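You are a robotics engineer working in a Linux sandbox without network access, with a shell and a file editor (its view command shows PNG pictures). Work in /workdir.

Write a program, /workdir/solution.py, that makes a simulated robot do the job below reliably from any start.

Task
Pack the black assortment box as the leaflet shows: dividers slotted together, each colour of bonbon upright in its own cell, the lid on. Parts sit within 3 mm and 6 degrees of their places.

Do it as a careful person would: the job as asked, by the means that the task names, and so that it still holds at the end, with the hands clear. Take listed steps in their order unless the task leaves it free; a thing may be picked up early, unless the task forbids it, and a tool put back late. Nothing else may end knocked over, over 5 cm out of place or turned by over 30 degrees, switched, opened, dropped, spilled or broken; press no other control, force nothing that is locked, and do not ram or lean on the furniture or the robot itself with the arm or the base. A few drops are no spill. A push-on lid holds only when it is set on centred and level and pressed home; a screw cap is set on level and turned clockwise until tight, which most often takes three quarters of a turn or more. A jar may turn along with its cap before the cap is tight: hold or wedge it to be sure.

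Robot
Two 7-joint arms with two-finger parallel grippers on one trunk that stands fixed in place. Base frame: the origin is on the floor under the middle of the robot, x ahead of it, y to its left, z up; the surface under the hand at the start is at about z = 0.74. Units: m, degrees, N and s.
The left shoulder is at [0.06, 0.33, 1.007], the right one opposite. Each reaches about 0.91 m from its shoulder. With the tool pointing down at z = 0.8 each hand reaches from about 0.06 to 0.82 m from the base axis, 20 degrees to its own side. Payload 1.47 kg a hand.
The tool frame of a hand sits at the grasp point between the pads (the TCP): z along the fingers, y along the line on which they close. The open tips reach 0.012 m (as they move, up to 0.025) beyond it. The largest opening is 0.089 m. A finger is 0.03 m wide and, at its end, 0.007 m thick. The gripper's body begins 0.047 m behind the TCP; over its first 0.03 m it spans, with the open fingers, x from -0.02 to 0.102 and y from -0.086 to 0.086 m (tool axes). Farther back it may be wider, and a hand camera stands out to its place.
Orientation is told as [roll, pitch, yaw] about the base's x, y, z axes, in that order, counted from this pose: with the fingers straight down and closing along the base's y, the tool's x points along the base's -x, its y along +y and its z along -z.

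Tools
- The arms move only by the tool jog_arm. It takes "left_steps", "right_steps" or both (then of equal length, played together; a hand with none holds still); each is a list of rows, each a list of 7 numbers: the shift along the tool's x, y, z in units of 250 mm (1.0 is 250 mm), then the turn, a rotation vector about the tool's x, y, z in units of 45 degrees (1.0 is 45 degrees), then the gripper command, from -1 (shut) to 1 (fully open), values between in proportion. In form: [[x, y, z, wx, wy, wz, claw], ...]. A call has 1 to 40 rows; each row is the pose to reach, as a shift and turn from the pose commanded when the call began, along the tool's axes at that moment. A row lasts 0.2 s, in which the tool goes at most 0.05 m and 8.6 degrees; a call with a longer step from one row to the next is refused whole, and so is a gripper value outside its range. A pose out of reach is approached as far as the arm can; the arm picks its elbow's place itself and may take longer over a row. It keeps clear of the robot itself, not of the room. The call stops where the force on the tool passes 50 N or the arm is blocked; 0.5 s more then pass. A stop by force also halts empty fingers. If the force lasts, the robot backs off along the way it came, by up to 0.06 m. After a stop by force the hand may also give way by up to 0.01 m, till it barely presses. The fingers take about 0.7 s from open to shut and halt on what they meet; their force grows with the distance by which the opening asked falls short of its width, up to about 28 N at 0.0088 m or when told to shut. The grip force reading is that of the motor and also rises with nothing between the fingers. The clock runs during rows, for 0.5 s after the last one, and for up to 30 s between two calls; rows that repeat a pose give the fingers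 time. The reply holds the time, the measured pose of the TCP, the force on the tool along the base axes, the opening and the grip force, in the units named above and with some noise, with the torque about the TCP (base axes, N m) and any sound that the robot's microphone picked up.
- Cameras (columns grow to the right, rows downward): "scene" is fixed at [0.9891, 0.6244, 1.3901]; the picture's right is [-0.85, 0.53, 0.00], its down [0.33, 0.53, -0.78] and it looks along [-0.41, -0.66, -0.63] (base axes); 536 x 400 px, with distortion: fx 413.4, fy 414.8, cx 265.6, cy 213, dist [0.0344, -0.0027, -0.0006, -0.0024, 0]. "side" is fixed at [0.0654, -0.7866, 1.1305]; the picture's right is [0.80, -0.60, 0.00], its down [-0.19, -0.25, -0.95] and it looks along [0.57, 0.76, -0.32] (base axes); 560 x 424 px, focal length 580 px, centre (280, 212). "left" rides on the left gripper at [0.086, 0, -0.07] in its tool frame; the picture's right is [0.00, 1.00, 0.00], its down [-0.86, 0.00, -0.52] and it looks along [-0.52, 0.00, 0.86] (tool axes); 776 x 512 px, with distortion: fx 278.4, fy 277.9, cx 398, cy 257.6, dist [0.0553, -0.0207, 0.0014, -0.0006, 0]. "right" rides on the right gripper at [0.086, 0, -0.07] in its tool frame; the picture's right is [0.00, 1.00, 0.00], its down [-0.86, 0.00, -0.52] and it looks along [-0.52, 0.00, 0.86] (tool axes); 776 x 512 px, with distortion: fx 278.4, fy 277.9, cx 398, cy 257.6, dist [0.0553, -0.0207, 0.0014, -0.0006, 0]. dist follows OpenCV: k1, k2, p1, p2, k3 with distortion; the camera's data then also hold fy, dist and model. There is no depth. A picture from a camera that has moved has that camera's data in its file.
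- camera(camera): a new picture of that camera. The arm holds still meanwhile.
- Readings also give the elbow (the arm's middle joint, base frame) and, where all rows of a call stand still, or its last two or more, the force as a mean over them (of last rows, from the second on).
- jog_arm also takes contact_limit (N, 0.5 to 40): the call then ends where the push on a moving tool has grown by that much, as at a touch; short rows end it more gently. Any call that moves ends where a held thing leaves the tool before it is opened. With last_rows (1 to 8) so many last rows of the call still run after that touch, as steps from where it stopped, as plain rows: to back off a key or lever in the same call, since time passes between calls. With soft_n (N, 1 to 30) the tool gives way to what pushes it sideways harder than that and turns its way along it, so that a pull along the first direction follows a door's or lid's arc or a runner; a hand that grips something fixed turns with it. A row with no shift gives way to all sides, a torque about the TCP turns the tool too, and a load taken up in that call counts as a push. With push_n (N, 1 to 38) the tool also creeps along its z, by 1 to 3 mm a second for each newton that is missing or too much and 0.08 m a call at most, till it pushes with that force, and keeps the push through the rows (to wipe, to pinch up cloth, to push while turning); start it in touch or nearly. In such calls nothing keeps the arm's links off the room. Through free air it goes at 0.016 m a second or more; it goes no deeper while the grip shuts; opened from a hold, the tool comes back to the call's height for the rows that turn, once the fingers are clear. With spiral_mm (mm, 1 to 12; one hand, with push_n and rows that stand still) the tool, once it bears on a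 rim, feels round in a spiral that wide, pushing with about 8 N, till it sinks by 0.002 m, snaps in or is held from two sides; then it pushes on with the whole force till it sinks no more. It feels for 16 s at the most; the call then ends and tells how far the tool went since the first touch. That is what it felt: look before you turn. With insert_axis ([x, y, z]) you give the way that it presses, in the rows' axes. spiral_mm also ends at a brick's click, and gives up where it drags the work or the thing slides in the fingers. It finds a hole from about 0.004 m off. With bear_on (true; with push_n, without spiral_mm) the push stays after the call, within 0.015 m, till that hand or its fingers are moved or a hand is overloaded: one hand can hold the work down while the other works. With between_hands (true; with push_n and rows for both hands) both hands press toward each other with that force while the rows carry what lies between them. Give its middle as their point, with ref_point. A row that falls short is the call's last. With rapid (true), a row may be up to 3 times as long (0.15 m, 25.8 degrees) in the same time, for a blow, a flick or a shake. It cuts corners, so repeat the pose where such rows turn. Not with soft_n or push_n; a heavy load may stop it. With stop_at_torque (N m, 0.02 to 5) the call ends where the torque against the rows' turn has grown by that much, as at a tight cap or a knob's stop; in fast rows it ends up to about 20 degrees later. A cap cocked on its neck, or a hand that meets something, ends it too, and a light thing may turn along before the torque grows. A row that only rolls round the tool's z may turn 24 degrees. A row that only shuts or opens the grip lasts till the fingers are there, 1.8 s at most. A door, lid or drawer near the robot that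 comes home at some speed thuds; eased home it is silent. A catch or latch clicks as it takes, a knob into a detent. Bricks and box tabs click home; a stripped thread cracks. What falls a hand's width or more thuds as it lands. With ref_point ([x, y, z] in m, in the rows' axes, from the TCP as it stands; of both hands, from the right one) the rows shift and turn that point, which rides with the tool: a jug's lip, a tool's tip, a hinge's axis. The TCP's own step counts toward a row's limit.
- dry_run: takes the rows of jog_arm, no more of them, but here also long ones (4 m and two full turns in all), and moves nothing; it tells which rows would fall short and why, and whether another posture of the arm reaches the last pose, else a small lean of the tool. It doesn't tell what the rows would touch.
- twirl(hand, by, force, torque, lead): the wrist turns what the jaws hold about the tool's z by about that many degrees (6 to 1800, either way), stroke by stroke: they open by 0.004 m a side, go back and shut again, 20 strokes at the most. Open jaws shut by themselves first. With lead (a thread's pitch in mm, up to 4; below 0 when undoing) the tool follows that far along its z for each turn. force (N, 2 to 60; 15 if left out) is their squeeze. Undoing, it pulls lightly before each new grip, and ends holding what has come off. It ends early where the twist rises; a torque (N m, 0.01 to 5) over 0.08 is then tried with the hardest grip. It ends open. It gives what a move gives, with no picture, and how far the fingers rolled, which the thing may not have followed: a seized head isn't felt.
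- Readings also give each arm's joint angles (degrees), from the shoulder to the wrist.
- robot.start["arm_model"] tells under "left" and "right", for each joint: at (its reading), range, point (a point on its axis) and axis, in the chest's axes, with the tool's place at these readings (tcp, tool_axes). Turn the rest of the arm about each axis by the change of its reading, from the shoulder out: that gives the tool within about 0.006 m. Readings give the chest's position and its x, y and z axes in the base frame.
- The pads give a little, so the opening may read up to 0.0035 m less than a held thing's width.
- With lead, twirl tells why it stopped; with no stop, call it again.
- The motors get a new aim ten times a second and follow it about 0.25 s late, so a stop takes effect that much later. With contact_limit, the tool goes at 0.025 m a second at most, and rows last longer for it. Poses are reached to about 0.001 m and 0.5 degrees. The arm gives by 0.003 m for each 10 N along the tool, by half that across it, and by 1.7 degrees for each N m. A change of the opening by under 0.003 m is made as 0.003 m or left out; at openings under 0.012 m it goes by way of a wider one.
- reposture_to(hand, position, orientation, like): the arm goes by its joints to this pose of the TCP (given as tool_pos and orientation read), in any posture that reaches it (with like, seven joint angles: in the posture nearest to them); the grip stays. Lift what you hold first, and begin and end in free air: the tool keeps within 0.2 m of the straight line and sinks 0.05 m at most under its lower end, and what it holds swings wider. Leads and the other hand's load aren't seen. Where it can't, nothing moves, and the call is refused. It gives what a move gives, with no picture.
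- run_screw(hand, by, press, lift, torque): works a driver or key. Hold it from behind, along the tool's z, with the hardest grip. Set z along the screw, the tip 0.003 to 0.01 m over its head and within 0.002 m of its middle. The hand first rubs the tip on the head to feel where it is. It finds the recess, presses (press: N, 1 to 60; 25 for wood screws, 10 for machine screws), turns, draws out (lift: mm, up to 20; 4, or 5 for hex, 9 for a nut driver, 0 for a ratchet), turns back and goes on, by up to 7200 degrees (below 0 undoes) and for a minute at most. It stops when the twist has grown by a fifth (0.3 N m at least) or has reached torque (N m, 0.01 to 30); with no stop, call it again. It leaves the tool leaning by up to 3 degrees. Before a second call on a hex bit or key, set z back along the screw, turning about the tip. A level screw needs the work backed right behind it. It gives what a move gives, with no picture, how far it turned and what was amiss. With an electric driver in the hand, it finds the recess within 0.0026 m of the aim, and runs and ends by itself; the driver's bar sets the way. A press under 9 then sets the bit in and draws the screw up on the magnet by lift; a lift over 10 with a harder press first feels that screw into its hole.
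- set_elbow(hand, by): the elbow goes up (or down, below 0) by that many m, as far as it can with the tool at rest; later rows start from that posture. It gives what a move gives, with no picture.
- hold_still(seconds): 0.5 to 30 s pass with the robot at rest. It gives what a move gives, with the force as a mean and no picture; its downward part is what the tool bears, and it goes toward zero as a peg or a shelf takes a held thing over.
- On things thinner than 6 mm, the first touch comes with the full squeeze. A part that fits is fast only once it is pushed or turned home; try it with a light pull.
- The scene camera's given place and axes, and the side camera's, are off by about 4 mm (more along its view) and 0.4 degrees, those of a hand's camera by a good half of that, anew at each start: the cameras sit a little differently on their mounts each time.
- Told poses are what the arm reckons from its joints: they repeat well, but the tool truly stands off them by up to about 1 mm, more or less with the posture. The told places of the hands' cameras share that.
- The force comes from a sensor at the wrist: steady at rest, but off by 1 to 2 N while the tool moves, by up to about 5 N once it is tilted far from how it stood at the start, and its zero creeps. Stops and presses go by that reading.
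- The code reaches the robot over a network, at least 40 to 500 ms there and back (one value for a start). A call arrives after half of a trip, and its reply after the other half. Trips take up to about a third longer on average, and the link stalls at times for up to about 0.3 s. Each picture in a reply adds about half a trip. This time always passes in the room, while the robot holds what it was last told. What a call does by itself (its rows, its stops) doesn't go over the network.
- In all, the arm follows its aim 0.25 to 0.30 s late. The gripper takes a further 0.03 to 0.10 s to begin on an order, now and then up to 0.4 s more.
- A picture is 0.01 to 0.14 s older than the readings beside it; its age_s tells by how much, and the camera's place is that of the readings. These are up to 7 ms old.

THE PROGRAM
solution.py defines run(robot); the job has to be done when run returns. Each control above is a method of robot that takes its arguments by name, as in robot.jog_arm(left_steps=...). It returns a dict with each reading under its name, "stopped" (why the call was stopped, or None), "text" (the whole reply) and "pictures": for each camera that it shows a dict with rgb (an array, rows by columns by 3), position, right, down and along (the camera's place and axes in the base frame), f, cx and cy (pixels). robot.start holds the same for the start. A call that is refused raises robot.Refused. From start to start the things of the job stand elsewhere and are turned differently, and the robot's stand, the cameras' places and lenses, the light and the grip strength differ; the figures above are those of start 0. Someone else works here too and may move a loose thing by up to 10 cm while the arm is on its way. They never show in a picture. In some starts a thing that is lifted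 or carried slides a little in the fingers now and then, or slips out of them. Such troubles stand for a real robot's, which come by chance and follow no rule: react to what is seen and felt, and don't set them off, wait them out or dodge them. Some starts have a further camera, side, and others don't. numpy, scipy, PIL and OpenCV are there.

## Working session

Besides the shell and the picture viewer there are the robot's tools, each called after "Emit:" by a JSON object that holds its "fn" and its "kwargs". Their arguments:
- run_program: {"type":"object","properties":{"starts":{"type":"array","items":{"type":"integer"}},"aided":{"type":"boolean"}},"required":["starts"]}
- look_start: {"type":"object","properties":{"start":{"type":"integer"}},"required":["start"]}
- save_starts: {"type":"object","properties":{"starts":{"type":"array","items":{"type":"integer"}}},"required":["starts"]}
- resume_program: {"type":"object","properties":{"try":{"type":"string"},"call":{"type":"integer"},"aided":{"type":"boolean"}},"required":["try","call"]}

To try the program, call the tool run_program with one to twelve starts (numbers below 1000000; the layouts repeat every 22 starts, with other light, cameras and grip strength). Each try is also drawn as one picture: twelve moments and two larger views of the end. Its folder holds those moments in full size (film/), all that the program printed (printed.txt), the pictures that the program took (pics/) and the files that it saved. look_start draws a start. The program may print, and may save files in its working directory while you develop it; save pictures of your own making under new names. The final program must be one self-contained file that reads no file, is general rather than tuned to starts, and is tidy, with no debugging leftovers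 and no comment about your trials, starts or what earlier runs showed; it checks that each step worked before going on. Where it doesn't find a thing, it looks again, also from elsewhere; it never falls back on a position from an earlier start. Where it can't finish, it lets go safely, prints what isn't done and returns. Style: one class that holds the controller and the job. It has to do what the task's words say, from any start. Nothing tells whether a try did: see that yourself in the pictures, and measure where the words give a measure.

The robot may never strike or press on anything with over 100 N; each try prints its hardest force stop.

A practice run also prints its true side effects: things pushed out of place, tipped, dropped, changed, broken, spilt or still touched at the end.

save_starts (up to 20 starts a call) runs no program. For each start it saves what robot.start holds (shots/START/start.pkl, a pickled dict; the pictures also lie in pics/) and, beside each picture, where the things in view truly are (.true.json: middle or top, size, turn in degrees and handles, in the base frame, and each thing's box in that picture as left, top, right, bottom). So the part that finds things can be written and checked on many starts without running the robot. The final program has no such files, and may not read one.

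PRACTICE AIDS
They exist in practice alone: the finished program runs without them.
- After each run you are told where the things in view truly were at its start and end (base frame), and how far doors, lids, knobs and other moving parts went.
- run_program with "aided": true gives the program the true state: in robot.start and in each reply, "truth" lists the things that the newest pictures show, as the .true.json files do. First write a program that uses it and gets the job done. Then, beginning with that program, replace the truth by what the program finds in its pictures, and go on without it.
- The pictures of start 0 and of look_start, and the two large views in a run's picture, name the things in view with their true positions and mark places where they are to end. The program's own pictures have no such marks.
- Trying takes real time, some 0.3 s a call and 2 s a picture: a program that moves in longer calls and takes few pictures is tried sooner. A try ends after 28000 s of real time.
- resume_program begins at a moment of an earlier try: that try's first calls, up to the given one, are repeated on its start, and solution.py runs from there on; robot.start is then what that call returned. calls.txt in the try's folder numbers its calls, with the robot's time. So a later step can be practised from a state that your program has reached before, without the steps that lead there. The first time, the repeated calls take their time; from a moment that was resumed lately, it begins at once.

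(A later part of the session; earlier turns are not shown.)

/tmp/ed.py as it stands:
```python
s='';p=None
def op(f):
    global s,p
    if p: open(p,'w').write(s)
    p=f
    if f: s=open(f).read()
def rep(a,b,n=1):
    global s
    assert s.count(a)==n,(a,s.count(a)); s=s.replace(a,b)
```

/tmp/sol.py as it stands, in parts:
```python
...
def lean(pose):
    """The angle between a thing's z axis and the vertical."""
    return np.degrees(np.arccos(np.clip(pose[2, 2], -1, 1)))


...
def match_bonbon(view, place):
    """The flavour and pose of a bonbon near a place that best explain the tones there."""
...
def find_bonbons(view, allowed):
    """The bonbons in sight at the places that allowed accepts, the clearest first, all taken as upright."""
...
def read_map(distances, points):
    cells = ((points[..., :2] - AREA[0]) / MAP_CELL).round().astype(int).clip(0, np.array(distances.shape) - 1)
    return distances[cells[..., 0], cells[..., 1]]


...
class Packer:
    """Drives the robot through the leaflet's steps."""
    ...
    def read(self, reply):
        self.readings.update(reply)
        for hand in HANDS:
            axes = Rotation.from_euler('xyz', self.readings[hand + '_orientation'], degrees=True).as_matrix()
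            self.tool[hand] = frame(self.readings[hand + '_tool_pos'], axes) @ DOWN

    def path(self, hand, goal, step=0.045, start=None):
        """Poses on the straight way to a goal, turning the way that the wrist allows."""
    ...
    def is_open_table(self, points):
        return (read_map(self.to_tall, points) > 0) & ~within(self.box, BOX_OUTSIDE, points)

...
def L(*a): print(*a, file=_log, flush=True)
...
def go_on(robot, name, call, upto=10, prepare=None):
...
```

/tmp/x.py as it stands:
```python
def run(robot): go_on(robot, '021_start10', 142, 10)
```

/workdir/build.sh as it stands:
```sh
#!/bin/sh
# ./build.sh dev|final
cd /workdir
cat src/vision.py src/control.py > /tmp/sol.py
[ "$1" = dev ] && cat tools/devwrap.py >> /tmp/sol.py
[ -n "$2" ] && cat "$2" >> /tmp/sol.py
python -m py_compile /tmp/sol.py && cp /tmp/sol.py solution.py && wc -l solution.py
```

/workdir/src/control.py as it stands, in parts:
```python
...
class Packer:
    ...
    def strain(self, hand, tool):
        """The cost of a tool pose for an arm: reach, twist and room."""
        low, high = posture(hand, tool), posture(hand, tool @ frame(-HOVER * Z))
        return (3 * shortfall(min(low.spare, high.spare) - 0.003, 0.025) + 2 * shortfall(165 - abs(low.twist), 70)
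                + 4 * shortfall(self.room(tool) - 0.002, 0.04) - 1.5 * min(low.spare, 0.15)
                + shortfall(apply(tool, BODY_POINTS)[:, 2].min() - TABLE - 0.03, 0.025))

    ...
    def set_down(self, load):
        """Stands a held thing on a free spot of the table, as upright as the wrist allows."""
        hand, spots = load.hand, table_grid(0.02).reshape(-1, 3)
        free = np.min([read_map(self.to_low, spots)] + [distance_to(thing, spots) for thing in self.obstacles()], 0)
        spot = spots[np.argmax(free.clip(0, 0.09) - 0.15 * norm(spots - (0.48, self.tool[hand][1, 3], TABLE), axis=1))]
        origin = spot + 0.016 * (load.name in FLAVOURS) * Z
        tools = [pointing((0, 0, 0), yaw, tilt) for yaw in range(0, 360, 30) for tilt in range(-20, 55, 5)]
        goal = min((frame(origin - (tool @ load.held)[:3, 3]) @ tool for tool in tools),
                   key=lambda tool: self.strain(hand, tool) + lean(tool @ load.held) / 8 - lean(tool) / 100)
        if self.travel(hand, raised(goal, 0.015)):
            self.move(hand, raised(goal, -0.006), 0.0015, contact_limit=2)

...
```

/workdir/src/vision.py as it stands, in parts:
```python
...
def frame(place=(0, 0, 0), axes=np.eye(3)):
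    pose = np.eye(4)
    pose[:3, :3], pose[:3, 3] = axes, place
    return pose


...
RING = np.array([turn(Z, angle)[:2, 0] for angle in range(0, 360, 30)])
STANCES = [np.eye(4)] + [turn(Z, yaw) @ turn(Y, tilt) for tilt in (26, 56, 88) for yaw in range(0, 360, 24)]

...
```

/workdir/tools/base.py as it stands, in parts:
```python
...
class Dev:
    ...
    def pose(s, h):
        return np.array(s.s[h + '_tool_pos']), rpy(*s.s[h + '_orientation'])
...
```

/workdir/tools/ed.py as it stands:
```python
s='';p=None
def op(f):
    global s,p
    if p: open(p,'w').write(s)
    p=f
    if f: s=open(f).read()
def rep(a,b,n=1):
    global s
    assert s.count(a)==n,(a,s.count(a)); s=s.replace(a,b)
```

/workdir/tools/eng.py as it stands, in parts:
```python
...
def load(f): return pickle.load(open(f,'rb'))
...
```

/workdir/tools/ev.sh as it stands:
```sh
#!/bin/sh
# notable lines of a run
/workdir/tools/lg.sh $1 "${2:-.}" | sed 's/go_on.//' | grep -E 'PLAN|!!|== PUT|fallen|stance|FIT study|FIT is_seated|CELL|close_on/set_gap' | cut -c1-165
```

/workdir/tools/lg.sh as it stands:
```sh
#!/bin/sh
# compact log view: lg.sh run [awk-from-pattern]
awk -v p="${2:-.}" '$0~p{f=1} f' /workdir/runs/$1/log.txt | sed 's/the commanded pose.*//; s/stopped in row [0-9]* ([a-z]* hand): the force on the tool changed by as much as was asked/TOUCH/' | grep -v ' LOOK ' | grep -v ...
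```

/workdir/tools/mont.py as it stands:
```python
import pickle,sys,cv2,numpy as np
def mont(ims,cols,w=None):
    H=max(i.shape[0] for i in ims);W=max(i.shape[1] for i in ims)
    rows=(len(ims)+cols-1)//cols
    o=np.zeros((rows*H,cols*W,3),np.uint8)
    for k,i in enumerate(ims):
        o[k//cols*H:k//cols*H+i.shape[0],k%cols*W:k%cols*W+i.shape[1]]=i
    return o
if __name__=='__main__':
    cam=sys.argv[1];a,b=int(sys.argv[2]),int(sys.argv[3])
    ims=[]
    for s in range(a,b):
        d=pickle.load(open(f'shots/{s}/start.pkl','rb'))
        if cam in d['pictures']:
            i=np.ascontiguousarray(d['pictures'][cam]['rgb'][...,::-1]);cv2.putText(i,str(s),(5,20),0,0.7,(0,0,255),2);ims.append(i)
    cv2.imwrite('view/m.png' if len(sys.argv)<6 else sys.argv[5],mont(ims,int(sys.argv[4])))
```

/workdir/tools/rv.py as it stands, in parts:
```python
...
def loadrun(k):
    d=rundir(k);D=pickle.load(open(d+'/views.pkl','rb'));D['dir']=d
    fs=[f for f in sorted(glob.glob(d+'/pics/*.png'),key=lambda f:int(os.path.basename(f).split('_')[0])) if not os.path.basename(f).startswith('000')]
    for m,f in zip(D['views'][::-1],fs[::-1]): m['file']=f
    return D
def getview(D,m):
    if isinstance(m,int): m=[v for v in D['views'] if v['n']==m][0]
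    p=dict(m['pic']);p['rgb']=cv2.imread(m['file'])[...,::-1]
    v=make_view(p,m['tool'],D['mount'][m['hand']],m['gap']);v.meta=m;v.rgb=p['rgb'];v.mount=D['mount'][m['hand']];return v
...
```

Emit:
{"fn": "resume_program", "kwargs": {"try": "021_start10", "call": 243, "aided": true}}

```text
start 10: the program ran to its end; ended at 673 s after 59 calls; force stops 0; side effects: none; picture: runs/022_start10/film.png
truly, at the start (base frame, m): long divider middle [0.577, 0.128, 0.755], turned -77.0 degrees; short divider middle [0.499, 0.11, 0.755], turned -77.0 degrees; short divider middle [0.538, 0.119, 0.755], turned -77.0 degrees; lemon bonbon middle [0.714, -0.261, 0.753], turned -68.0 degrees; espresso bonbon middle [0.455, -0.119, 0.753], turned 135.0 degrees; cherry bonbon middle [0.701, -0.189, 0.753], turned -68.0 degrees; apricot bonbon middle [0.673, -0.326, 0.753], turned 118.0 degrees; coconut bonbon middle [0.624, -0.561, 0.753], turned 118.0 degrees; lime bonbon middle [0.698, -0.456, 0.753], turned -131.0 degrees; clear gift lid middle [0.704, 0.206, 0.766], turned -112.0 degrees; rose bonbon middle [0.552, -0.308, 0.761], turned -90.0 degrees; marble slab middle [0.583, -0.335, 0.744], turned -90.0 degrees; blueberry bonbon middle [0.614, -0.362, 0.761], turned -90.0 degrees; divider holder middle [0.538, 0.119, 0.746], turned -77.0 degrees; assortment box middle [0.603, -0.09, 0.751], turned -90.0 degrees; leaflet middle [0.858, -0.219, 0.873], turned -89.0 degrees
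truly, at the end (base frame, m): long divider middle [0.604, -0.091, 0.757], turned -90.0 degrees; short divider middle [0.604, -0.112, 0.757], turned 180.0 degrees; short divider middle [0.604, -0.07, 0.757], turned -180.0 degrees; lemon bonbon middle [0.699, -0.243, 0.753], turned -99.0 degrees; espresso bonbon middle [0.455, -0.119, 0.753], turned 135.0 degrees; cherry bonbon middle [0.626, -0.049, 0.759], turned -148.0 degrees; apricot bonbon middle [0.67, -0.374, 0.753], turned 113.0 degrees; coconut bonbon middle [0.615, -0.361, 0.786], turned 77.0 degrees; lime bonbon middle [0.433, -0.317, 0.753], turned -120.0 degrees; clear gift lid middle [0.69, 0.176, 0.766], turned -138.0 degrees; blueberry bonbon middle [0.614, -0.362, 0.761], turned -90.0 degrees; marble slab middle [0.583, -0.335, 0.744], turned -90.0 degrees; rose bonbon middle [0.552, -0.308, 0.761], turned -90.0 degrees; leaflet middle [0.858, -0.219, 0.873], turned -89.0 degrees; divider holder middle [0.538, 0.119, 0.746], turned -76.0 degrees; assortment box middle [0.604, -0.091, 0.751], turned -90.0 degrees
lution.py", line 1272, in put
    load = self.fetch(name, [seat @ turn(Z, yaw) for yaw in yaws])
  File "solution.py", line 1032, in fetch
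    thing = self.locate(name)
  File "solution.py", line 982, in locate
    raise RuntimeError(f'the {name} was not found')
RuntimeError: the lime was not found
```

```bash
cd /workdir; tools/lg.sh 022_start10 'PUT lime' 200 | head -90
```

```text
== PUT lime at call 3
   PLAN lime [682 -301 756] lean 0 right yaw 120 tilt 8 cost 0.04 crowd 0.16 room 0.040 twist -66 spare 0.118
4 t569 go_on/take/travel r [677.4 -292.4 826.3] e[0.7 0.0 -0.7]0.4 F[0.2 -0.5 -0.3] g44.4/0.1 q[45 -52 45]
   FIT confirm lime [680.6 -301.6 755.7] y0.0 l0.0 d[-1.1 -0.5 -0.0][-0.0 0.0 0.0] 0.33/15 TRUE [682 -302 754] y-77 t98
6 t573 go_on/take r [681.1 -298.9 776.4] e[0.4 1.0 -0.1]0.4 F[0.4 -0.3 0.0] g44.4/0.2 q[42 -49 43]
   FIT stance lime [682.3 -302.7 754.8] y-172.2 l98.0 d[0.1 -0.2 0.1][-10.7 97.6 10.4] 0.79/87 TRUE [682 -302 754] y-77 t98
8 t575 go_on/take/let_go/set_gap r [680.8 -299.0 776.1] e[-0.0 0.6 -0.4]0.2 F[0.3 -0.3 0.0] g44.4/0.0 q[42 -49 43]
9 t577 go_on/take/let_go r [677.4 -294.2 820.3] e[-0.4 -0.1 -0.7]0.2 F[0.5 -0.1 -0.5] g44.4/0.1 q[45 -52 44]
   !! take failed lime
   PLAN lime [682 -303 755] lean 98 right yaw -167 tilt 22 cost 2.45 crowd 0.02 room 0.040 twist 14 spare 0.194
10 t581 go_on/take/travel r [656.5 -308.4 821.5] e[0.4 0.5 -0.0]0.2 F[0.6 -0.2 0.1] g44.4/0.2 q[28 -26 -44]
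   FIT confirm lime [681.7 -302.2 754.1] y-171.4 l99.4 d[-0.7 0.5 -0.7][0.2 1.4 -0.0] 0.85/47 TRUE [682 -302 754] y-77 t98
12 t585 go_on/take r [673.7 -303.4 774.5] e[0.0 0.7 -0.1]0.1 F[0.3 -0.5 -0.4] g44.4/0.1 q[24 -22 -49]
   FIT stance lime [681.7 -302.3 753.4] y-171.7 l98.9 d[-0.0 -0.1 -0.9][0.3 0.9 0.0] 0.77/85 TRUE [682 -302 754] y-77 t98
14 t588 go_on/take/close_on/set_gap r [673.6 -303.4 774.9] e[-0.1 0.5 0.3]0.1 F[0.3 -0.2 -0.5] g27.6/5.9 q[25 -22 -49]
   !! start_afresh lime right
   !! set_down
15 t593 go_on/start_afresh/empty/set_down/travel r [405.3 -301.1 785.8] e[0.3 0.3 -0.4]0.2 F[0.2 -0.2 -0.4] g27.6/6.4 q[39 5 14]
16 t596 go_on/start_afresh/empty/set_down r [405.4 -301.5 770.5] e[0.4 -0.1 5.3]0.2 F[0.1 -0.2 -0.6] g27.6/6.1 q[39 4 18] TOUCH; 
17 t598 go_on/start_afresh/empty/let_go/set_gap r [405.5 -301.4 770.6] e[0.1 0.1 0.1]0.0 F[0.1 -0.2 -0.6] g43.6/0.0 q[39 4 18]
18 t599 go_on/start_afresh/empty/let_go r [375.3 -283.5 799.8] e[-0.1 0.8 0.5]0.1 F[0.2 -0.3 -0.7] g43.6/0.0 q[44 11 12]
   !! search lime
19 t602 go_on/start_afresh/search/look_down/travel r [284.6 -285.5 880.8] e[0.6 0.5 0.7]0.2 F[0.3 -0.3 -0.4] g43.6/0.1 q[44 -11 -98]
21 t605 go_on/start_afresh/search/look_down/travel r [354.5 -215.4 880.5] e[0.5 0.6 0.4]0.2 F[0.0 -0.1 -0.3] g43.6/0.0 q[47 -11 -99]
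   FIT refit_box box [604.0 -91.1 739.7] y-90.2 l0.0 d[0.0 0.4 -0.3][0.0 0.0 -0.2] 0.89/57 TRUE [604 -91 751] y-90 t0
   !! search lime
23 t609 go_on/locate/search/look_down/travel r [284.0 -285.9 879.9] e[-0.0 0.1 -0.2]0.4 F[0.5 -0.2 0.0] g43.6/0.1 q[45 -12 -98]
25 t612 go_on/locate/search/look_down/travel r [354.5 -216.1 880.1] e[0.5 -0.1 -0.0]0.4 F[0.3 -0.2 -0.2] g43.6/0.0 q[48 -12 -101]
   FIT refit_box box [604.4 -90.7 739.5] y-90.3 l0.0 d[0.4 0.8 -0.5][0.0 0.0 -0.3] 0.77/49 TRUE [604 -91 751] y-90 t0
28 !! REPOSTURE right [23.2, -32.9, -38.6, 138.1, -21.2, 69.7, -3.1] None
29 t624 go_on/locate/survey l [499.7 259.8 980.0] e[-0.3 -0.2 0.0]0.4 F[0.0 -0.2 -0.2] g88.4/0.0 q[11 -2 9]
29 t624 go_on/locate/survey r [500.2 -259.7 980.8] e[0.2 0.3 0.8]0.2 F[0.4 -0.2 0.0] g43.6/0.1 q[37 -27 11]
32 t628 go_on/locate/survey l [539.7 240.5 980.7] e[-0.3 0.5 0.7]0.2 F[1.0 -1.1 -0.6] g88.4/0.0 q[10 2 19]
32 t628 go_on/locate/survey r [539.6 -238.5 978.6] e[-0.4 1.5 -1.4]0.2 F[0.0 -0.2 -0.3] g43.6/0.0 q[34 -22 26]
35 t632 go_on/locate/survey l [649.5 328.9 1010.4] e[-0.5 -1.1 0.4]0.3 F[1.1 -1.0 -0.6] g88.4/0.1 q[6 -6 0]
35 t632 go_on/locate/survey r [650.3 -329.4 1008.6] e[0.3 0.6 -1.4]0.2 F[0.1 -0.3 0.0] g43.6/0.0 q[30 -31 -3]
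40 t646 go_on/locate/survey l [420.1 160.3 950.7] e[0.1 0.3 0.7]0.2 F[0.5 -0.4 -0.4] g88.4/0.0 q[9 17 25]
40 t646 go_on/locate/survey r [419.7 -160.7 950.8] e[-0.3 -0.7 0.8]0.2 F[-0.1 -0.1 -0.3] g43.6/0.0 q[35 -7 33]
43 t650 go_on/locate/survey l [519.1 140.4 950.2] e[-0.9 0.4 0.2]0.3 F[0.8 -0.8 -0.3] g88.4/0.1 q[5 20 32]
43 t650 go_on/locate/survey r [519.7 -139.8 950.2] e[-0.3 0.2 0.2]0.1 F[0.1 0.1 -0.1] g43.6/0.0 q[32 -7 35]
46 t653 go_on/locate/survey l [599.8 200.7 970.2] e[-0.2 0.7 0.2]0.1 F[1.2 -1.1 -0.6] g88.4/0.0 q[0 15 25]
46 t653 go_on/locate/survey r [600.3 -199.3 970.0] e[0.3 0.7 0.0]0.2 F[0.1 0.4 0.5] g43.6/0.1 q[27 -12 24]
51 t665 go_on/locate/survey l [419.5 419.5 949.9] e[-0.5 -0.5 -0.1]0.1 F[0.1 -0.8 -0.9] g88.4/0.1 q[-9 -6 -14]
51 t665 go_on/locate/survey r [420.2 -419.6 949.7] e[0.2 0.4 -0.3]0.0 F[0.5 -0.3 0.0] g43.6/0.1 q[15 -28 -3]
54 t668 go_on/locate/survey l [519.7 450.5 950.0] e[-0.3 0.5 0.0]0.5 F[0.7 -0.8 -0.3] g88.4/0.0 q[-6 -10 -21]
54 t668 go_on/locate/survey r [520.4 -449.6 950.3] e[0.4 0.4 0.3]0.2 F[0.3 -0.2 -0.5] g43.6/0.0 q[22 -37 -14]
57 t671 go_on/locate/survey l [620.2 420.0 970.3] e[0.2 0.0 0.3]0.1 F[1.0 -1.1 -0.3] g88.4/0.0 q[-3 -7 -18]
57 t671 go_on/locate/survey r [620.5 -419.2 969.7] e[0.5 0.8 -0.3]0.3 F[0.2 0.3 -0.1] g43.6/0.0 q[26 -36 -20]
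!! Traceback (most recent call last):
  File "solution.py", line 1399, in go_on
    s.put(nm, seat); s.done.append((nm, seat))
    ~~~~~^^^^^^^^^^
  File "solution.py", line 1372, in traced
    r = f(s, *a, **k)
  File "solution.py", line 1272, in put
    load = self.fetch(name, [seat @ turn(Z, yaw) for yaw in yaws])
  File "solution.py", line 1032, in fetch
    thing = self.locate(name)
  File "solution.py", line 982, in locate
    raise RuntimeError(f'the {name} was not found')
RuntimeError: the lime was not found
```

```bash
cd /workdir; cat > /tmp/t1.py <<'E'
import sys; sys.path.insert(0,'/workdir/tools')
exec(open('/workdir/tools/rv.py').read())
D=loadrun('022_start10')
st=D['states'][3]
s=Packer.__new__(Packer); vars(s).update(st)
ims=[]
for m in D['views']:
    if m['hand']=='right' and m['n']>=20:
        v=getview(D,m)
        T=[t for t in m['truth'] if 'lime' in t['name']]
        if not T: continue
        p=np.array(T[0]['centre'])
        mt=match_bonbon(v,p+0.002*Z)
        fb=[(f.name,f.pose[:3,3].round(3),round(f.share,2)) for f in find_bonbons(v,s.is_open_table) if norm(f.pose[:3,3]-p)<0.04]
        print(m['n'],T[0]['centre'],T[0]['tilt'],mt.flavour,round(lean(mt.pose)),round(mt.dome,2),round(mt.cup,2),fb,'open',s.is_open_table(p),read_map(s.to_tall,p))
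        if len(ims)<2: ims.append(v.rgb)
cv2.imwrite('/tmp/a.png',np.concatenate(ims)[...,::-1])
E
python /tmp/t1.py
```

```text
20 [0.433, -0.317, 0.753] 131 espresso 26 0.95 0.81 [('espresso', array([ 0.428, -0.314,  0.759]), np.float64(0.87))] open True 0.33200002
22 [0.433, -0.317, 0.753] 131 espresso 0 0.97 0.63 [('espresso', array([ 0.429, -0.313,  0.761]), np.float64(0.84))] open True 0.33200002
24 [0.433, -0.317, 0.753] 131 espresso 26 0.95 0.75 [('espresso', array([ 0.432, -0.314,  0.755]), np.float64(0.79))] open True 0.33200002
26 [0.433, -0.317, 0.753] 131 espresso 0 0.97 0.62 [('espresso', array([ 0.43 , -0.316,  0.758]), np.float64(0.84))] open True 0.33200002
31 [0.433, -0.317, 0.753] 131 espresso 56 0.87 0.45 [('espresso', array([ 0.431, -0.315,  0.758]), np.float64(0.73))] open True 0.33200002
34 [0.433, -0.317, 0.753] 131 espresso 0 0.98 0.78 [] open True 0.33200002
37 [0.433, -0.317, 0.753] 131 lime 88 0.47 0.76 [] open True 0.33200002
42 [0.433, -0.317, 0.753] 131 espresso 0 0.87 0.55 [] open True 0.33200002
45 [0.433, -0.317, 0.753] 131 espresso 56 0.92 0.69 [] open True 0.33200002
48 [0.433, -0.317, 0.753] 131 espresso 88 0.64 0.95 [] open True 0.33200002
53 [0.433, -0.317, 0.753] 131 espresso 56 0.92 0.41 [] open True 0.33200002
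56 [0.433, -0.317, 0.753] 131 espresso 56 0.78 0.41 [] open True 0.33200002
59 [0.433, -0.317, 0.753] 131 espresso 88 0.62 0.98 [] open True 0.33200002
```

View /tmp/a.png

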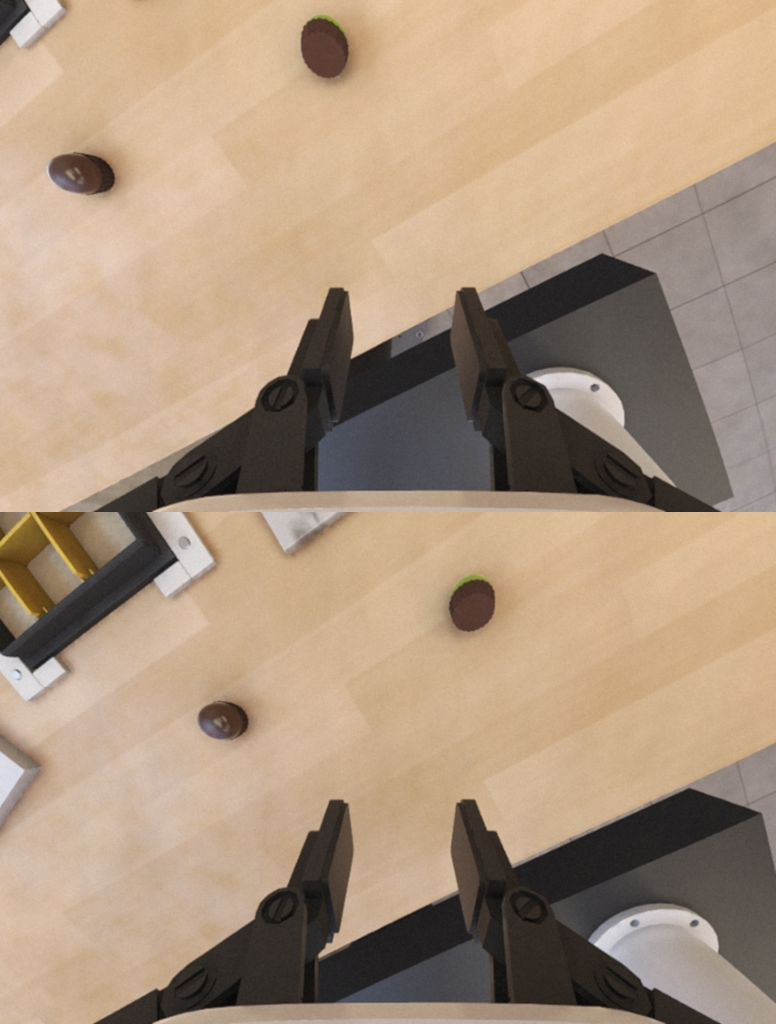

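```bash
cd /workdir; cat > /tmp/e.py <<'E'
exec(open('tools/ed.py').read()); op('src/control.py')
rep('''        """Stands a held thing on a free spot of the table, as upright as the wrist allows."""
''','''        """Puts a held thing on a free spot of the table: upright, or on its side where the wrist can't right it."""
        def cost(tool):
            angle = lean(tool @ load.held)
            return self.strain(hand, tool) + (angle if angle < 40 else 48 + abs(angle - 90)) / 8 - lean(tool) / 100

''')
rep('''        goal = min((frame(origin - (tool @ load.held)[:3, 3]) @ tool for tool in tools),
                   key=lambda tool: self.strain(hand, tool) + lean(tool @ load.held) / 8 - lean(tool) / 100)
''','''        goal = min((frame(origin - (tool @ load.held)[:3, 3]) @ tool for tool in tools), key=cost)
''')
op('src/vision.py')
rep("for tilt in (26, 56, 88) for","for tilt in (26, 56, 88, 118) for")
op(None)
E
python /tmp/e.py; ./build.sh dev /tmp/x.py
```

```text
1406 solution.py
```

Emit:
{"fn": "resume_program", "kwargs": {"try": "021_start10", "call": 243, "aided": true}}

```text
start 10: the program ran to its end; ended at 1045 s after 239 calls; force stops 0; side effects: none; picture: runs/023_start10/film.png
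truly, at the start (base frame, m): long divider middle [0.577, 0.128, 0.755], turned -77.0 degrees; short divider middle [0.499, 0.11, 0.755], turned -77.0 degrees; short divider middle [0.538, 0.119, 0.755], turned -77.0 degrees; lemon bonbon middle [0.714, -0.261, 0.753], turned -68.0 degrees; espresso bonbon middle [0.455, -0.119, 0.753], turned 135.0 degrees; cherry bonbon middle [0.701, -0.189, 0.753], turned -68.0 degrees; apricot bonbon middle [0.673, -0.326, 0.753], turned 118.0 degrees; coconut bonbon middle [0.624, -0.561, 0.753], turned 118.0 degrees; lime bonbon middle [0.698, -0.456, 0.753], turned -131.0 degrees; clear gift lid middle [0.704, 0.206, 0.766], turned -112.0 degrees; rose bonbon middle [0.552, -0.308, 0.761], turned -90.0 degrees; marble slab middle [0.583, -0.335, 0.744], turned -90.0 degrees; blueberry bonbon middle [0.614, -0.362, 0.761], turned -90.0 degrees; divider holder middle [0.538, 0.119, 0.746], turned -77.0 degrees; assortment box middle [0.603, -0.09, 0.751], turned -90.0 degrees; leaflet middle [0.858, -0.219, 0.873], turned -89.0 degrees
truly, at the end (base frame, m): long divider middle [0.604, -0.091, 0.757], turned -90.0 degrees; short divider middle [0.604, -0.112, 0.757], turned 180.0 degrees; short divider middle [0.604, -0.07, 0.757], turned -180.0 degrees; lemon bonbon middle [0.624, -0.133, 0.759], turned 49.0 degrees; espresso bonbon middle [0.455, -0.119, 0.753], turned 135.0 degrees; cherry bonbon middle [0.626, -0.049, 0.759], turned -148.0 degrees; apricot bonbon middle [0.67, -0.374, 0.753], turned 113.0 degrees; coconut bonbon middle [0.615, -0.361, 0.786], turned 77.0 degrees; lime bonbon middle [0.625, -0.092, 0.759], turned 119.0 degrees; clear gift lid middle [0.69, 0.176, 0.766], turned -138.0 degrees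; blueberry bonbon middle [0.614, -0.362, 0.761], turned -90.0 degrees; marble slab middle [0.583, -0.335, 0.744], turned -90.0 degrees; rose bonbon middle [0.552, -0.308, 0.761], turned -90.0 degrees; leaflet middle [0.858, -0.219, 0.873], turned -89.0 degrees; divider holder middle [0.538, 0.119, 0.746], turned -76.0 degrees; assortment box middle [0.604, -0.091, 0.751], turned -90.0 degrees
ion.py", line 1275, in put
    load = self.fetch(name, [seat @ turn(Z, yaw) for yaw in yaws])
  File "solution.py", line 1032, in fetch
    thing = self.locate(name)
  File "solution.py", line 982, in locate
    raise RuntimeError(f'the {name} was not found')
RuntimeError: the coconut was not found
```

```bash
cd /workdir; tools/ev.sh 023_start10 'PUT lime' | cut -c1-170 | head -70
```

```text
== PUT lime at call 3
   PLAN lime [682 -301 756] lean 0 right yaw 120 tilt 8 cost 0.04 crowd 0.16 room 0.040 twist -66 spare 0.118
   FIT stance lime [683.0 -303.3 756.7] y-171.6 l97.5 d[0.4 -0.5 1.2][-10.3 97.2 9.9] 0.84/92 TRUE [682 -302 754] y-77 t98
   !! take failed lime
   PLAN lime [683 -303 757] lean 98 right yaw -167 tilt 22 cost 2.43 crowd 0.00 room 0.040 twist 13 spare 0.194
   FIT stance lime [681.9 -302.1 754.5] y-171.1 l98.5 d[-0.0 -0.2 -0.8][-0.3 0.9 0.0] 0.83/91 TRUE [682 -302 754] y-77 t98
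14 t587 take/close_on/set_gap r [674.0 -303.5 775.9] e[0.0 0.2 0.2]0.2 F[0.3 -0.6 -0.6] g27.2/7.3 q[25 -22 -47]
   !! start_afresh lime right
   !! set_down
   !! search lime
   PLAN lime [421 -309 752] lean 0 right yaw 105 tilt -0 cost -0.39 crowd 0.00 room 0.292 twist -78 spare 0.363
   FIT stance lime [421.2 -308.8 753.6] y-141.1 l98.9 d[-0.4 0.6 -0.8][-28.1 95.8 22.4] 0.86/96 TRUE [422 -309 754] y-59 t98
   !! take failed lime
   PLAN lime [421 -309 754] lean 99 right yaw -148 tilt -20 cost -0.01 crowd 0.00 room 0.228 twist 24 spare 0.275
30 !! REPOSTURE right [23.5, -32.8, -38.8, 137.9, -21.3, 70.0, -3.0] None
   FIT stance lime [420.5 -309.4 753.6] y-140.4 l98.1 d[0.4 0.5 0.5][0.2 -0.8 0.0] 0.88/90 TRUE [422 -309 754] y-59 t98
35 t634 take/close_on/set_gap r [426.0 -305.4 773.9] e[-0.3 0.4 0.2]0.2 F[0.3 -0.1 -0.1] g27.6/5.6 q[42 -34 -26]
   !! start_afresh lime right
   !! set_down
   !! search lime
   PLAN lime [412 -312 757] lean 0 right yaw 105 tilt -0 cost -0.39 crowd 0.00 room 0.300 twist -78 spare 0.371
   FIT stance lime [413.3 -313.4 752.1] y-0.0 l0.0 d[0.1 -0.6 1.3][0.0 -0.0 -0.0] 0.88/88 TRUE [413 -313 753] y-61 t0
50 t668 take/close_on/set_gap r [413.2 -313.0 774.4] e[-0.1 0.4 0.3]0.2 F[0.1 0.7 0.3] g27.6/5.4 q[31 -28 76]
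   FIT CELL lime [625.2 -92.2 758.0] y-90.0 l0.0 d[0.3 -0.4 0.2][0.0 0.0 0.0] 1.00/36 TRUE [625 -92 759] y119 t0
== PUT lemon at call 57
   PLAN lemon [699 -243 753] lean 0 right yaw -45 tilt -16 cost 0.46 crowd 0.00 room 0.040 twist 121 spare 0.121
   FIT stance lemon [699.2 -243.6 752.0] y0.0 l0.0 d[0.7 -0.5 -1.0][-0.0 -0.0 0.0] 0.82/89 TRUE [699 -243 753] y-99 t0
63 t697 take/close_on/set_gap r [695.0 -238.8 773.2] e[0.3 0.2 -0.1]0.2 F[0.2 0.2 0.4] g27.2/5.2 q[19 -10 -113]
   FIT CELL lemon [621.5 -136.0 758.1] y-90.0 l0.0 d[-3.6 -2.5 0.3][-0.0 -0.0 -0.0] 1.00/36 TRUE [621 -136 759] y49 t0
   !! nudge
   FIT CELL lemon [624.4 -134.0 758.1] y-90.0 l0.0 d[-0.6 -0.5 0.2][0.0 -0.0 0.0] 0.89/32 TRUE [624 -133 759] y49 t0
== PUT coconut at call 80
   PLAN coconut [622 -19 753] lean 0 right yaw -90 tilt -0 cost 6.78 crowd 7.10 room 0.092 twist 61 spare 0.082
   FIT stance coconut [624.3 -18.7 753.3] y-96.2 l59.1 d[-0.4 0.1 0.1][45.0 47.6 -84.0] 0.35/20 TRUE [615 -361 786] y77 t0
   !! take failed coconut
   !! search coconut
121 !! REPOSTURE left [23.5, -32.7, -38.7, 137.9, -21.2, 69.9, -3.0] None
   PLAN coconut [582 -20 753] lean 0 right yaw -180 tilt -0 cost 4.31 crowd 4.68 room 0.100 twist -31 spare 0.117
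   FIT stance coconut [581.0 -18.2 751.1] y-105.7 l90.3 d[-0.2 2.6 -2.6][-69.8 69.4 69.5] 0.42/23 TRUE [615 -361 786] y77 t0
   !! take failed coconut
   !! search coconut
   PLAN coconut [438 346 756] lean 0 left yaw 105 tilt -0 cost -0.34 crowd 0.00 room 0.394 twist -77 spare 0.346
   FIT stance coconut [438.0 346.2 756.0] y0.0 l0.0 d[0.0 0.0 0.0][0.0 0.0 0.0] 0.00/0 TRUE [615 -361 786] y77 t0
   !! take failed coconut
   !! search coconut
   PLAN coconut [775 -406 753] lean 0 right yaw 45 tilt -16 cost 0.62 crowd 0.00 room 0.038 twist -123 spare 0.048
   FIT stance coconut [773.7 -401.8 752.0] y-0.0 l0.0 d[0.8 0.8 -1.9][0.0 0.0 -0.0] 0.27/15 TRUE [615 -361 786] y77 t0
   !! take failed coconut
   !! search coconut
228 !! REPOSTURE left [23.6, -32.6, -38.8, 137.8, -21.3, 70.0, -2.8] None
230 !! REPOSTURE right [23.8, -32.7, -39.0, 137.7, -21.3, 70.1, -2.7] None
!! Traceback (most recent call last):
```

```bash
cd /workdir; for r in 013_start0:102 013_start2:105 013_start16:117; do n=${r%:*}; c=${r#*:}; grep "^$c " runs/$n/calls.txt; tail -1 runs/$n/calls.txt; done
```

```text
102 211.0 s camera
102 211.0 s camera
105 179.8 s camera
105 179.8 s camera
117 225.2 s camera
117 225.2 s camera
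```

```bash
cd /workdir; cat > /tmp/x.py <<'E'
def run(robot):
    t = robot.hold_still(seconds=0.5)['t']
    name = min([(211.0, '013_start0'), (179.8, '013_start2'), (225.2, '013_start16')], key=lambda p: abs(p[0] + 2 - t))[1]
    L(name, t)
    go_on(robot, name, 0, 10)
E
./build.sh dev /tmp/x.py
```

```text
1410 solution.py
```

Emit:
{"fn": "resume_program", "kwargs": {"try": "013_start0", "call": 102, "aided": true}}

```text
start 0: the program ran to its end; ended at 325 s after 77 calls; force stops 0; side effects: none; picture: runs/024_start0/film.png
truly, at the start (base frame, m): long divider middle [0.636, 0.201, 0.755], turned -92.0 degrees; short divider middle [0.556, 0.203, 0.755], turned -92.0 degrees; short divider middle [0.596, 0.202, 0.755], turned -92.0 degrees; lemon bonbon middle [0.432, 0.042, 0.753], turned 23.0 degrees; espresso bonbon middle [0.606, -0.443, 0.753], turned -84.0 degrees; cherry bonbon middle [0.786, -0.134, 0.753], turned -52.0 degrees; apricot bonbon middle [0.546, -0.053, 0.753], turned -141.0 degrees; coconut bonbon middle [0.462, -0.385, 0.753], turned -57.0 degrees; lime bonbon middle [0.523, -0.296, 0.761], turned -30.0 degrees; clear gift lid middle [0.745, 0.262, 0.766], turned -100.0 degrees; rose bonbon middle [0.538, -0.226, 0.761], turned -85.0 degrees; marble slab middle [0.572, -0.251, 0.744], turned -85.0 degrees; blueberry bonbon middle [0.605, -0.275, 0.761], turned -85.0 degrees; divider holder middle [0.596, 0.202, 0.746], turned -92.0 degrees; assortment box middle [0.653, -0.04, 0.751], turned -90.0 degrees
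truly, at the end (base frame, m): long divider middle [0.636, 0.201, 0.755], turned -92.0 degrees; short divider middle [0.568, 0.17, 0.763], turned -82.0 degrees; short divider middle [0.61, 0.152, 0.763], turned -74.0 degrees; lemon bonbon middle [0.516, 0.013, 0.753], turned -57.0 degrees; espresso bonbon middle [0.657, -0.491, 0.753], turned -77.0 degrees; cherry bonbon middle [0.783, -0.138, 0.753], turned -44.0 degrees; apricot bonbon middle [0.554, -0.055, 0.753], turned -173.0 degrees; coconut bonbon middle [0.433, -0.295, 0.755], turned 142.0 degrees; lime bonbon middle [0.575, -0.198, 0.761], turned 26.0 degrees; clear gift lid middle [0.713, 0.176, 0.772], turned 178.0 degrees; divider holder middle [0.596, 0.202, 0.746], turned -92.0 degrees; assortment box middle [0.653, -0.04, 0.751], turned -90.0 degrees; rose bonbon middle [0.538, -0.226, 0.761], turned -85.0 degrees; blueberry bonbon middle [0.605, -0.275, 0.761], turned -85.0 degrees; marble slab middle [0.572, -0.251, 0.744], turned -85.0 degrees
e 1375, in traced
    r = f(s, *a, **k)
  File "solution.py", line 1275, in put
    load = self.fetch(name, [seat @ turn(Z, yaw) for yaw in yaws])
  File "solution.py", line 1045, in fetch
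    raise RuntimeError(f'the {name} could not be gripped')
RuntimeError: the long divider could not be gripped
```

Emit:
{"fn": "resume_program", "kwargs": {"try": "013_start16", "call": 117, "aided": true}}

```text
start 16: the program ran to its end; ended at 336 s after 88 calls; force stops 0; side effects: none; picture: runs/025_start16/film.png
truly, at the start (base frame, m): long divider middle [0.572, 0.136, 0.755], turned -92.0 degrees; short divider middle [0.492, 0.138, 0.755], turned -92.0 degrees; short divider middle [0.532, 0.137, 0.755], turned -92.0 degrees; lemon bonbon middle [0.54, -0.026, 0.753], turned -80.0 degrees; espresso bonbon middle [0.658, -0.126, 0.753], turned 18.0 degrees; cherry bonbon middle [0.668, -0.187, 0.753], turned -24.0 degrees; apricot bonbon middle [0.786, -0.078, 0.753], turned 138.0 degrees; coconut bonbon middle [0.634, 0.116, 0.753], turned -128.0 degrees; lime bonbon middle [0.588, -0.179, 0.761], turned -97.0 degrees; clear gift lid middle [0.742, 0.198, 0.766], turned -99.0 degrees; rose bonbon middle [0.497, -0.209, 0.761], turned -115.0 degrees; marble slab middle [0.514, -0.247, 0.744], turned -115.0 degrees; blueberry bonbon middle [0.531, -0.284, 0.761], turned -115.0 degrees; divider holder middle [0.532, 0.137, 0.746], turned -92.0 degrees; assortment box middle [0.653, 0.01, 0.751], turned -90.0 degrees
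truly, at the end (base frame, m): long divider middle [0.602, 0.105, 0.746], turned -97.0 degrees; short divider middle [0.572, 0.046, 0.751], turned -43.0 degrees; short divider middle [0.579, 0.104, 0.753], turned -68.0 degrees; lemon bonbon middle [0.544, -0.013, 0.753], turned -5.0 degrees; espresso bonbon middle [0.658, -0.126, 0.753], turned 18.0 degrees; cherry bonbon middle [0.67, -0.166, 0.753], turned -50.0 degrees; apricot bonbon middle [0.759, -0.07, 0.753], turned -166.0 degrees; coconut bonbon middle [0.635, 0.115, 0.753], turned -99.0 degrees; lime bonbon middle [0.596, -0.148, 0.753], turned -124.0 degrees; clear gift lid middle [0.745, 0.196, 0.766], turned -97.0 degrees; divider holder middle [0.533, 0.136, 0.746], turned -92.0 degrees; assortment box middle [0.653, 0.01, 0.751], turned -90.0 degrees; blueberry bonbon middle [0.531, -0.284, 0.761], turned -115.0 degrees; marble slab middle [0.514, -0.247, 0.744], turned -115.0 degrees; rose bonbon middle [0.497, -0.209, 0.761], turned -115.0 degrees; leaflet middle [0.958, -0.005, 0.873], turned -90.0 degrees
e 1375, in traced
    r = f(s, *a, **k)
  File "solution.py", line 1275, in put
    load = self.fetch(name, [seat @ turn(Z, yaw) for yaw in yaws])
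  File "solution.py", line 1045, in fetch
    raise RuntimeError(f'the {name} could not be gripped')
RuntimeError: the long divider could not be gripped
```

```bash
cd /workdir; tools/ev.sh 024_start0 | cut -c1-170 | head -30; echo; tools/ev.sh 025_start16 | cut -c1-170 | head -30
```

```text
== PUT long divider at call 3
6 !! REPOSTURE right [23.6, -32.8, -38.9, 137.9, -21.1, 70.0, -3.1] None
   FIT fallen long divider [697.0 134.8 745.7] y175.4 l51.8 d[0.0 0.0 0.0][-0.0 -0.0 -0.0] 0.85/122 TRUE [636 201 755] y-92 t0
   PLAN long divider [697 135 746] lean 52 left yaw 178 tilt -3 cost 26.53 crowd 20.74 room 0.165 twist -2 spare 0.111
   !! take failed long divider
   PLAN long divider [637 200 743] lean 0 left yaw 88 tilt -0 cost 19.97 crowd 19.99 room 0.224 twist -79 spare 0.133
   FIT study long divider [635.3 200.4 743.0] y87.7 l0.0 d[-0.2 -0.3 0.4][-0.0 -0.0 -0.0] 0.96/161 TRUE [636 201 755] y-92 t0
   !! take failed long divider
   PLAN long divider [635 200 743] lean 0 left yaw 88 tilt 0 cost 22.96 crowd 22.98 room 0.228 twist -80 spare 0.135
   FIT study long divider [635.3 200.3 743.1] y87.7 l0.0 d[0.1 0.0 -0.2][-0.0 0.0 -0.0] 1.00/168 TRUE [636 201 755] y-92 t0
   !! take failed long divider
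   PLAN long divider [635 200 743] lean 0 left yaw 88 tilt 0 cost 26.04 crowd 26.06 room 0.228 twist -80 spare 0.135
   FIT study long divider [635.1 200.2 743.2] y87.8 l0.0 d[0.0 0.1 -0.3][0.0 0.0 -0.0] 1.00/168 TRUE [636 201 755] y-92 t0
   !! take failed long divider
   PLAN long divider [635 200 743] lean 0 left yaw 88 tilt 0 cost 29.23 crowd 29.25 room 0.228 twist -80 spare 0.135
   FIT study long divider [635.3 200.4 742.8] y87.7 l0.0 d[0.2 -0.1 -0.0][-0.0 0.0 -0.0] 0.96/162 TRUE [636 201 755] y-92 t0
   !! take failed long divider
   PLAN long divider [635 200 743] lean 0 left yaw 88 tilt 0 cost 31.76 crowd 31.78 room 0.224 twist -80 spare 0.135
   FIT study long divider [635.2 200.2 742.9] y87.7 l0.0 d[0.2 0.1 -0.1][0.0 0.0 0.0] 0.99/166 TRUE [636 201 755] y-92 t0
   !! take failed long divider
   PLAN long divider [635 200 743] lean 0 left yaw 88 tilt 0 cost 34.82 crowd 34.84 room 0.228 twist -80 spare 0.135
   FIT study long divider [635.3 200.4 743.0] y87.7 l0.0 d[-0.1 0.1 -0.2][0.0 0.0 0.0] 0.98/164 TRUE [636 201 755] y-92 t0
   !! take failed long divider
   PLAN long divider [635 200 743] lean 0 left yaw 88 tilt 0 cost 37.95 crowd 37.97 room 0.228 twist -80 spare 0.135
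   FIT study long divider [635.0 200.7 742.7] y87.7 l0.0 d[-0.1 0.1 0.1][0.0 0.0 0.0] 0.96/162 TRUE [636 201 755] y-92 t0
   !! take failed long divider
   PLAN long divider [635 201 743] lean 0 left yaw 88 tilt 18 cost 38.80 crowd 38.52 room 0.233 twist -88 spare 0.145
   !! take failed long divider
   PLAN long divider [635 200 742] lean 0 left yaw 88 tilt 6 cost 37.66 crowd 37.73 room 0.229 twist -82 spare 0.139
   FIT study long divider [635.2 200.4 743.1] y87.6 l0.0 d[0.2 0.2 -0.2][0.0 0.0 -0.1] 0.95/159 TRUE [636 201 755] y-92 t0

== PUT long divider at call 3
   FIT fallen long divider [590.0 105.4 746.5] y82.0 l90.0 d[0.0 0.0 0.0][-0.0 0.0 -0.0] 0.62/133 TRUE [602 104 746] y-98 t90
   PLAN long divider [590 105 747] lean 90 left yaw -98 tilt -8 cost 4.65 crowd 4.87 room 0.200 twist 96 spare 0.154
   FIT study long divider [590.3 104.0 748.5] y82.0 l89.4 d[0.1 -0.0 -0.0][-0.4 -0.0 0.1] 0.60/87 TRUE [602 104 746] y-98 t90
   !! take failed long divider
   PLAN long divider [590 104 749] lean 90 left yaw -98 tilt -8 cost 7.01 crowd 7.16 room 0.220 twist 106 spare 0.134
   FIT study long divider [590.9 105.7 745.4] y82.3 l89.8 d[0.1 -0.0 -0.2][-0.4 -0.1 0.2] 0.76/91 TRUE [602 104 746] y-98 t90
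   !! take failed long divider
   PLAN long divider [591 106 745] lean 90 left yaw -98 tilt -2 cost 5.58 crowd 5.80 room 0.200 twist 99 spare 0.150
   FIT study long divider [591.0 105.5 745.4] y82.3 l89.4 d[0.1 0.3 0.3][-0.7 0.1 0.4] 0.71/102 TRUE [602 105 746] y-98 t90
   !! take failed long divider
   PLAN long divider [591 106 745] lean 90 left yaw -98 tilt -2 cost 6.58 crowd 6.80 room 0.200 twist 99 spare 0.150
   FIT study long divider [590.6 105.0 744.8] y82.2 l89.7 d[-0.2 0.2 0.3][-0.2 -0.1 -0.0] 0.76/110 TRUE [602 105 746] y-98 t90
   !! take failed long divider
   PLAN long divider [612 102 745] lean 90 left yaw 82 tilt 2 cost 6.06 crowd 6.28 room 0.200 twist -81 spare 0.150
   FIT study long divider [612.3 103.9 744.8] y82.2 l90.0 d[-0.0 -0.1 -0.4][-0.1 0.0 -0.3] 0.80/96 TRUE [602 105 746] y-98 t90
   !! take failed long divider
   PLAN long divider [612 102 745] lean 90 left yaw 82 tilt 2 cost 6.91 crowd 7.13 room 0.200 twist -81 spare 0.150
   FIT study long divider [612.1 103.8 745.1] y82.1 l90.5 d[0.1 -0.0 -0.0][-0.5 0.0 -0.2] 0.79/95 TRUE [602 105 746] y-98 t90
   !! take failed long divider
   PLAN long divider [612 102 745] lean 90 left yaw 82 tilt 2 cost 6.95 crowd 7.18 room 0.200 twist -81 spare 0.150
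   FIT study long divider [612.2 103.6 745.0] y82.1 l90.3 d[-0.0 -0.0 -0.0][0.0 0.0 -0.3] 0.79/95 TRUE [602 105 746] y-98 t90
   !! take failed long divider
   PLAN long divider [612 102 745] lean 90 left yaw 82 tilt 2 cost 6.89 crowd 7.12 room 0.200 twist -81 spare 0.150
   FIT study long divider [612.2 104.0 744.8] y82.0 l90.5 d[-0.2 -0.1 -0.5][-0.4 0.1 -0.5] 0.79/95 TRUE [602 105 746] y-98 t90
   !! take failed long divider
   PLAN long divider [612 102 745] lean 90 left yaw 82 tilt 2 cost 6.89 crowd 7.11 room 0.200 twist -81 spare 0.150
   FIT study long divider [612.2 104.0 745.2] y82.2 l90.8 d[0.0 -0.1 0.0][-0.4 -0.0 -0.3] 0.79/95 TRUE [602 105 746] y-98 t90
   !! take failed long divider
   PLAN long divider [612 102 745] lean 90 left yaw 82 tilt 2 cost 6.93 crowd 7.16 room 0.200 twist -81 spare 0.150
```

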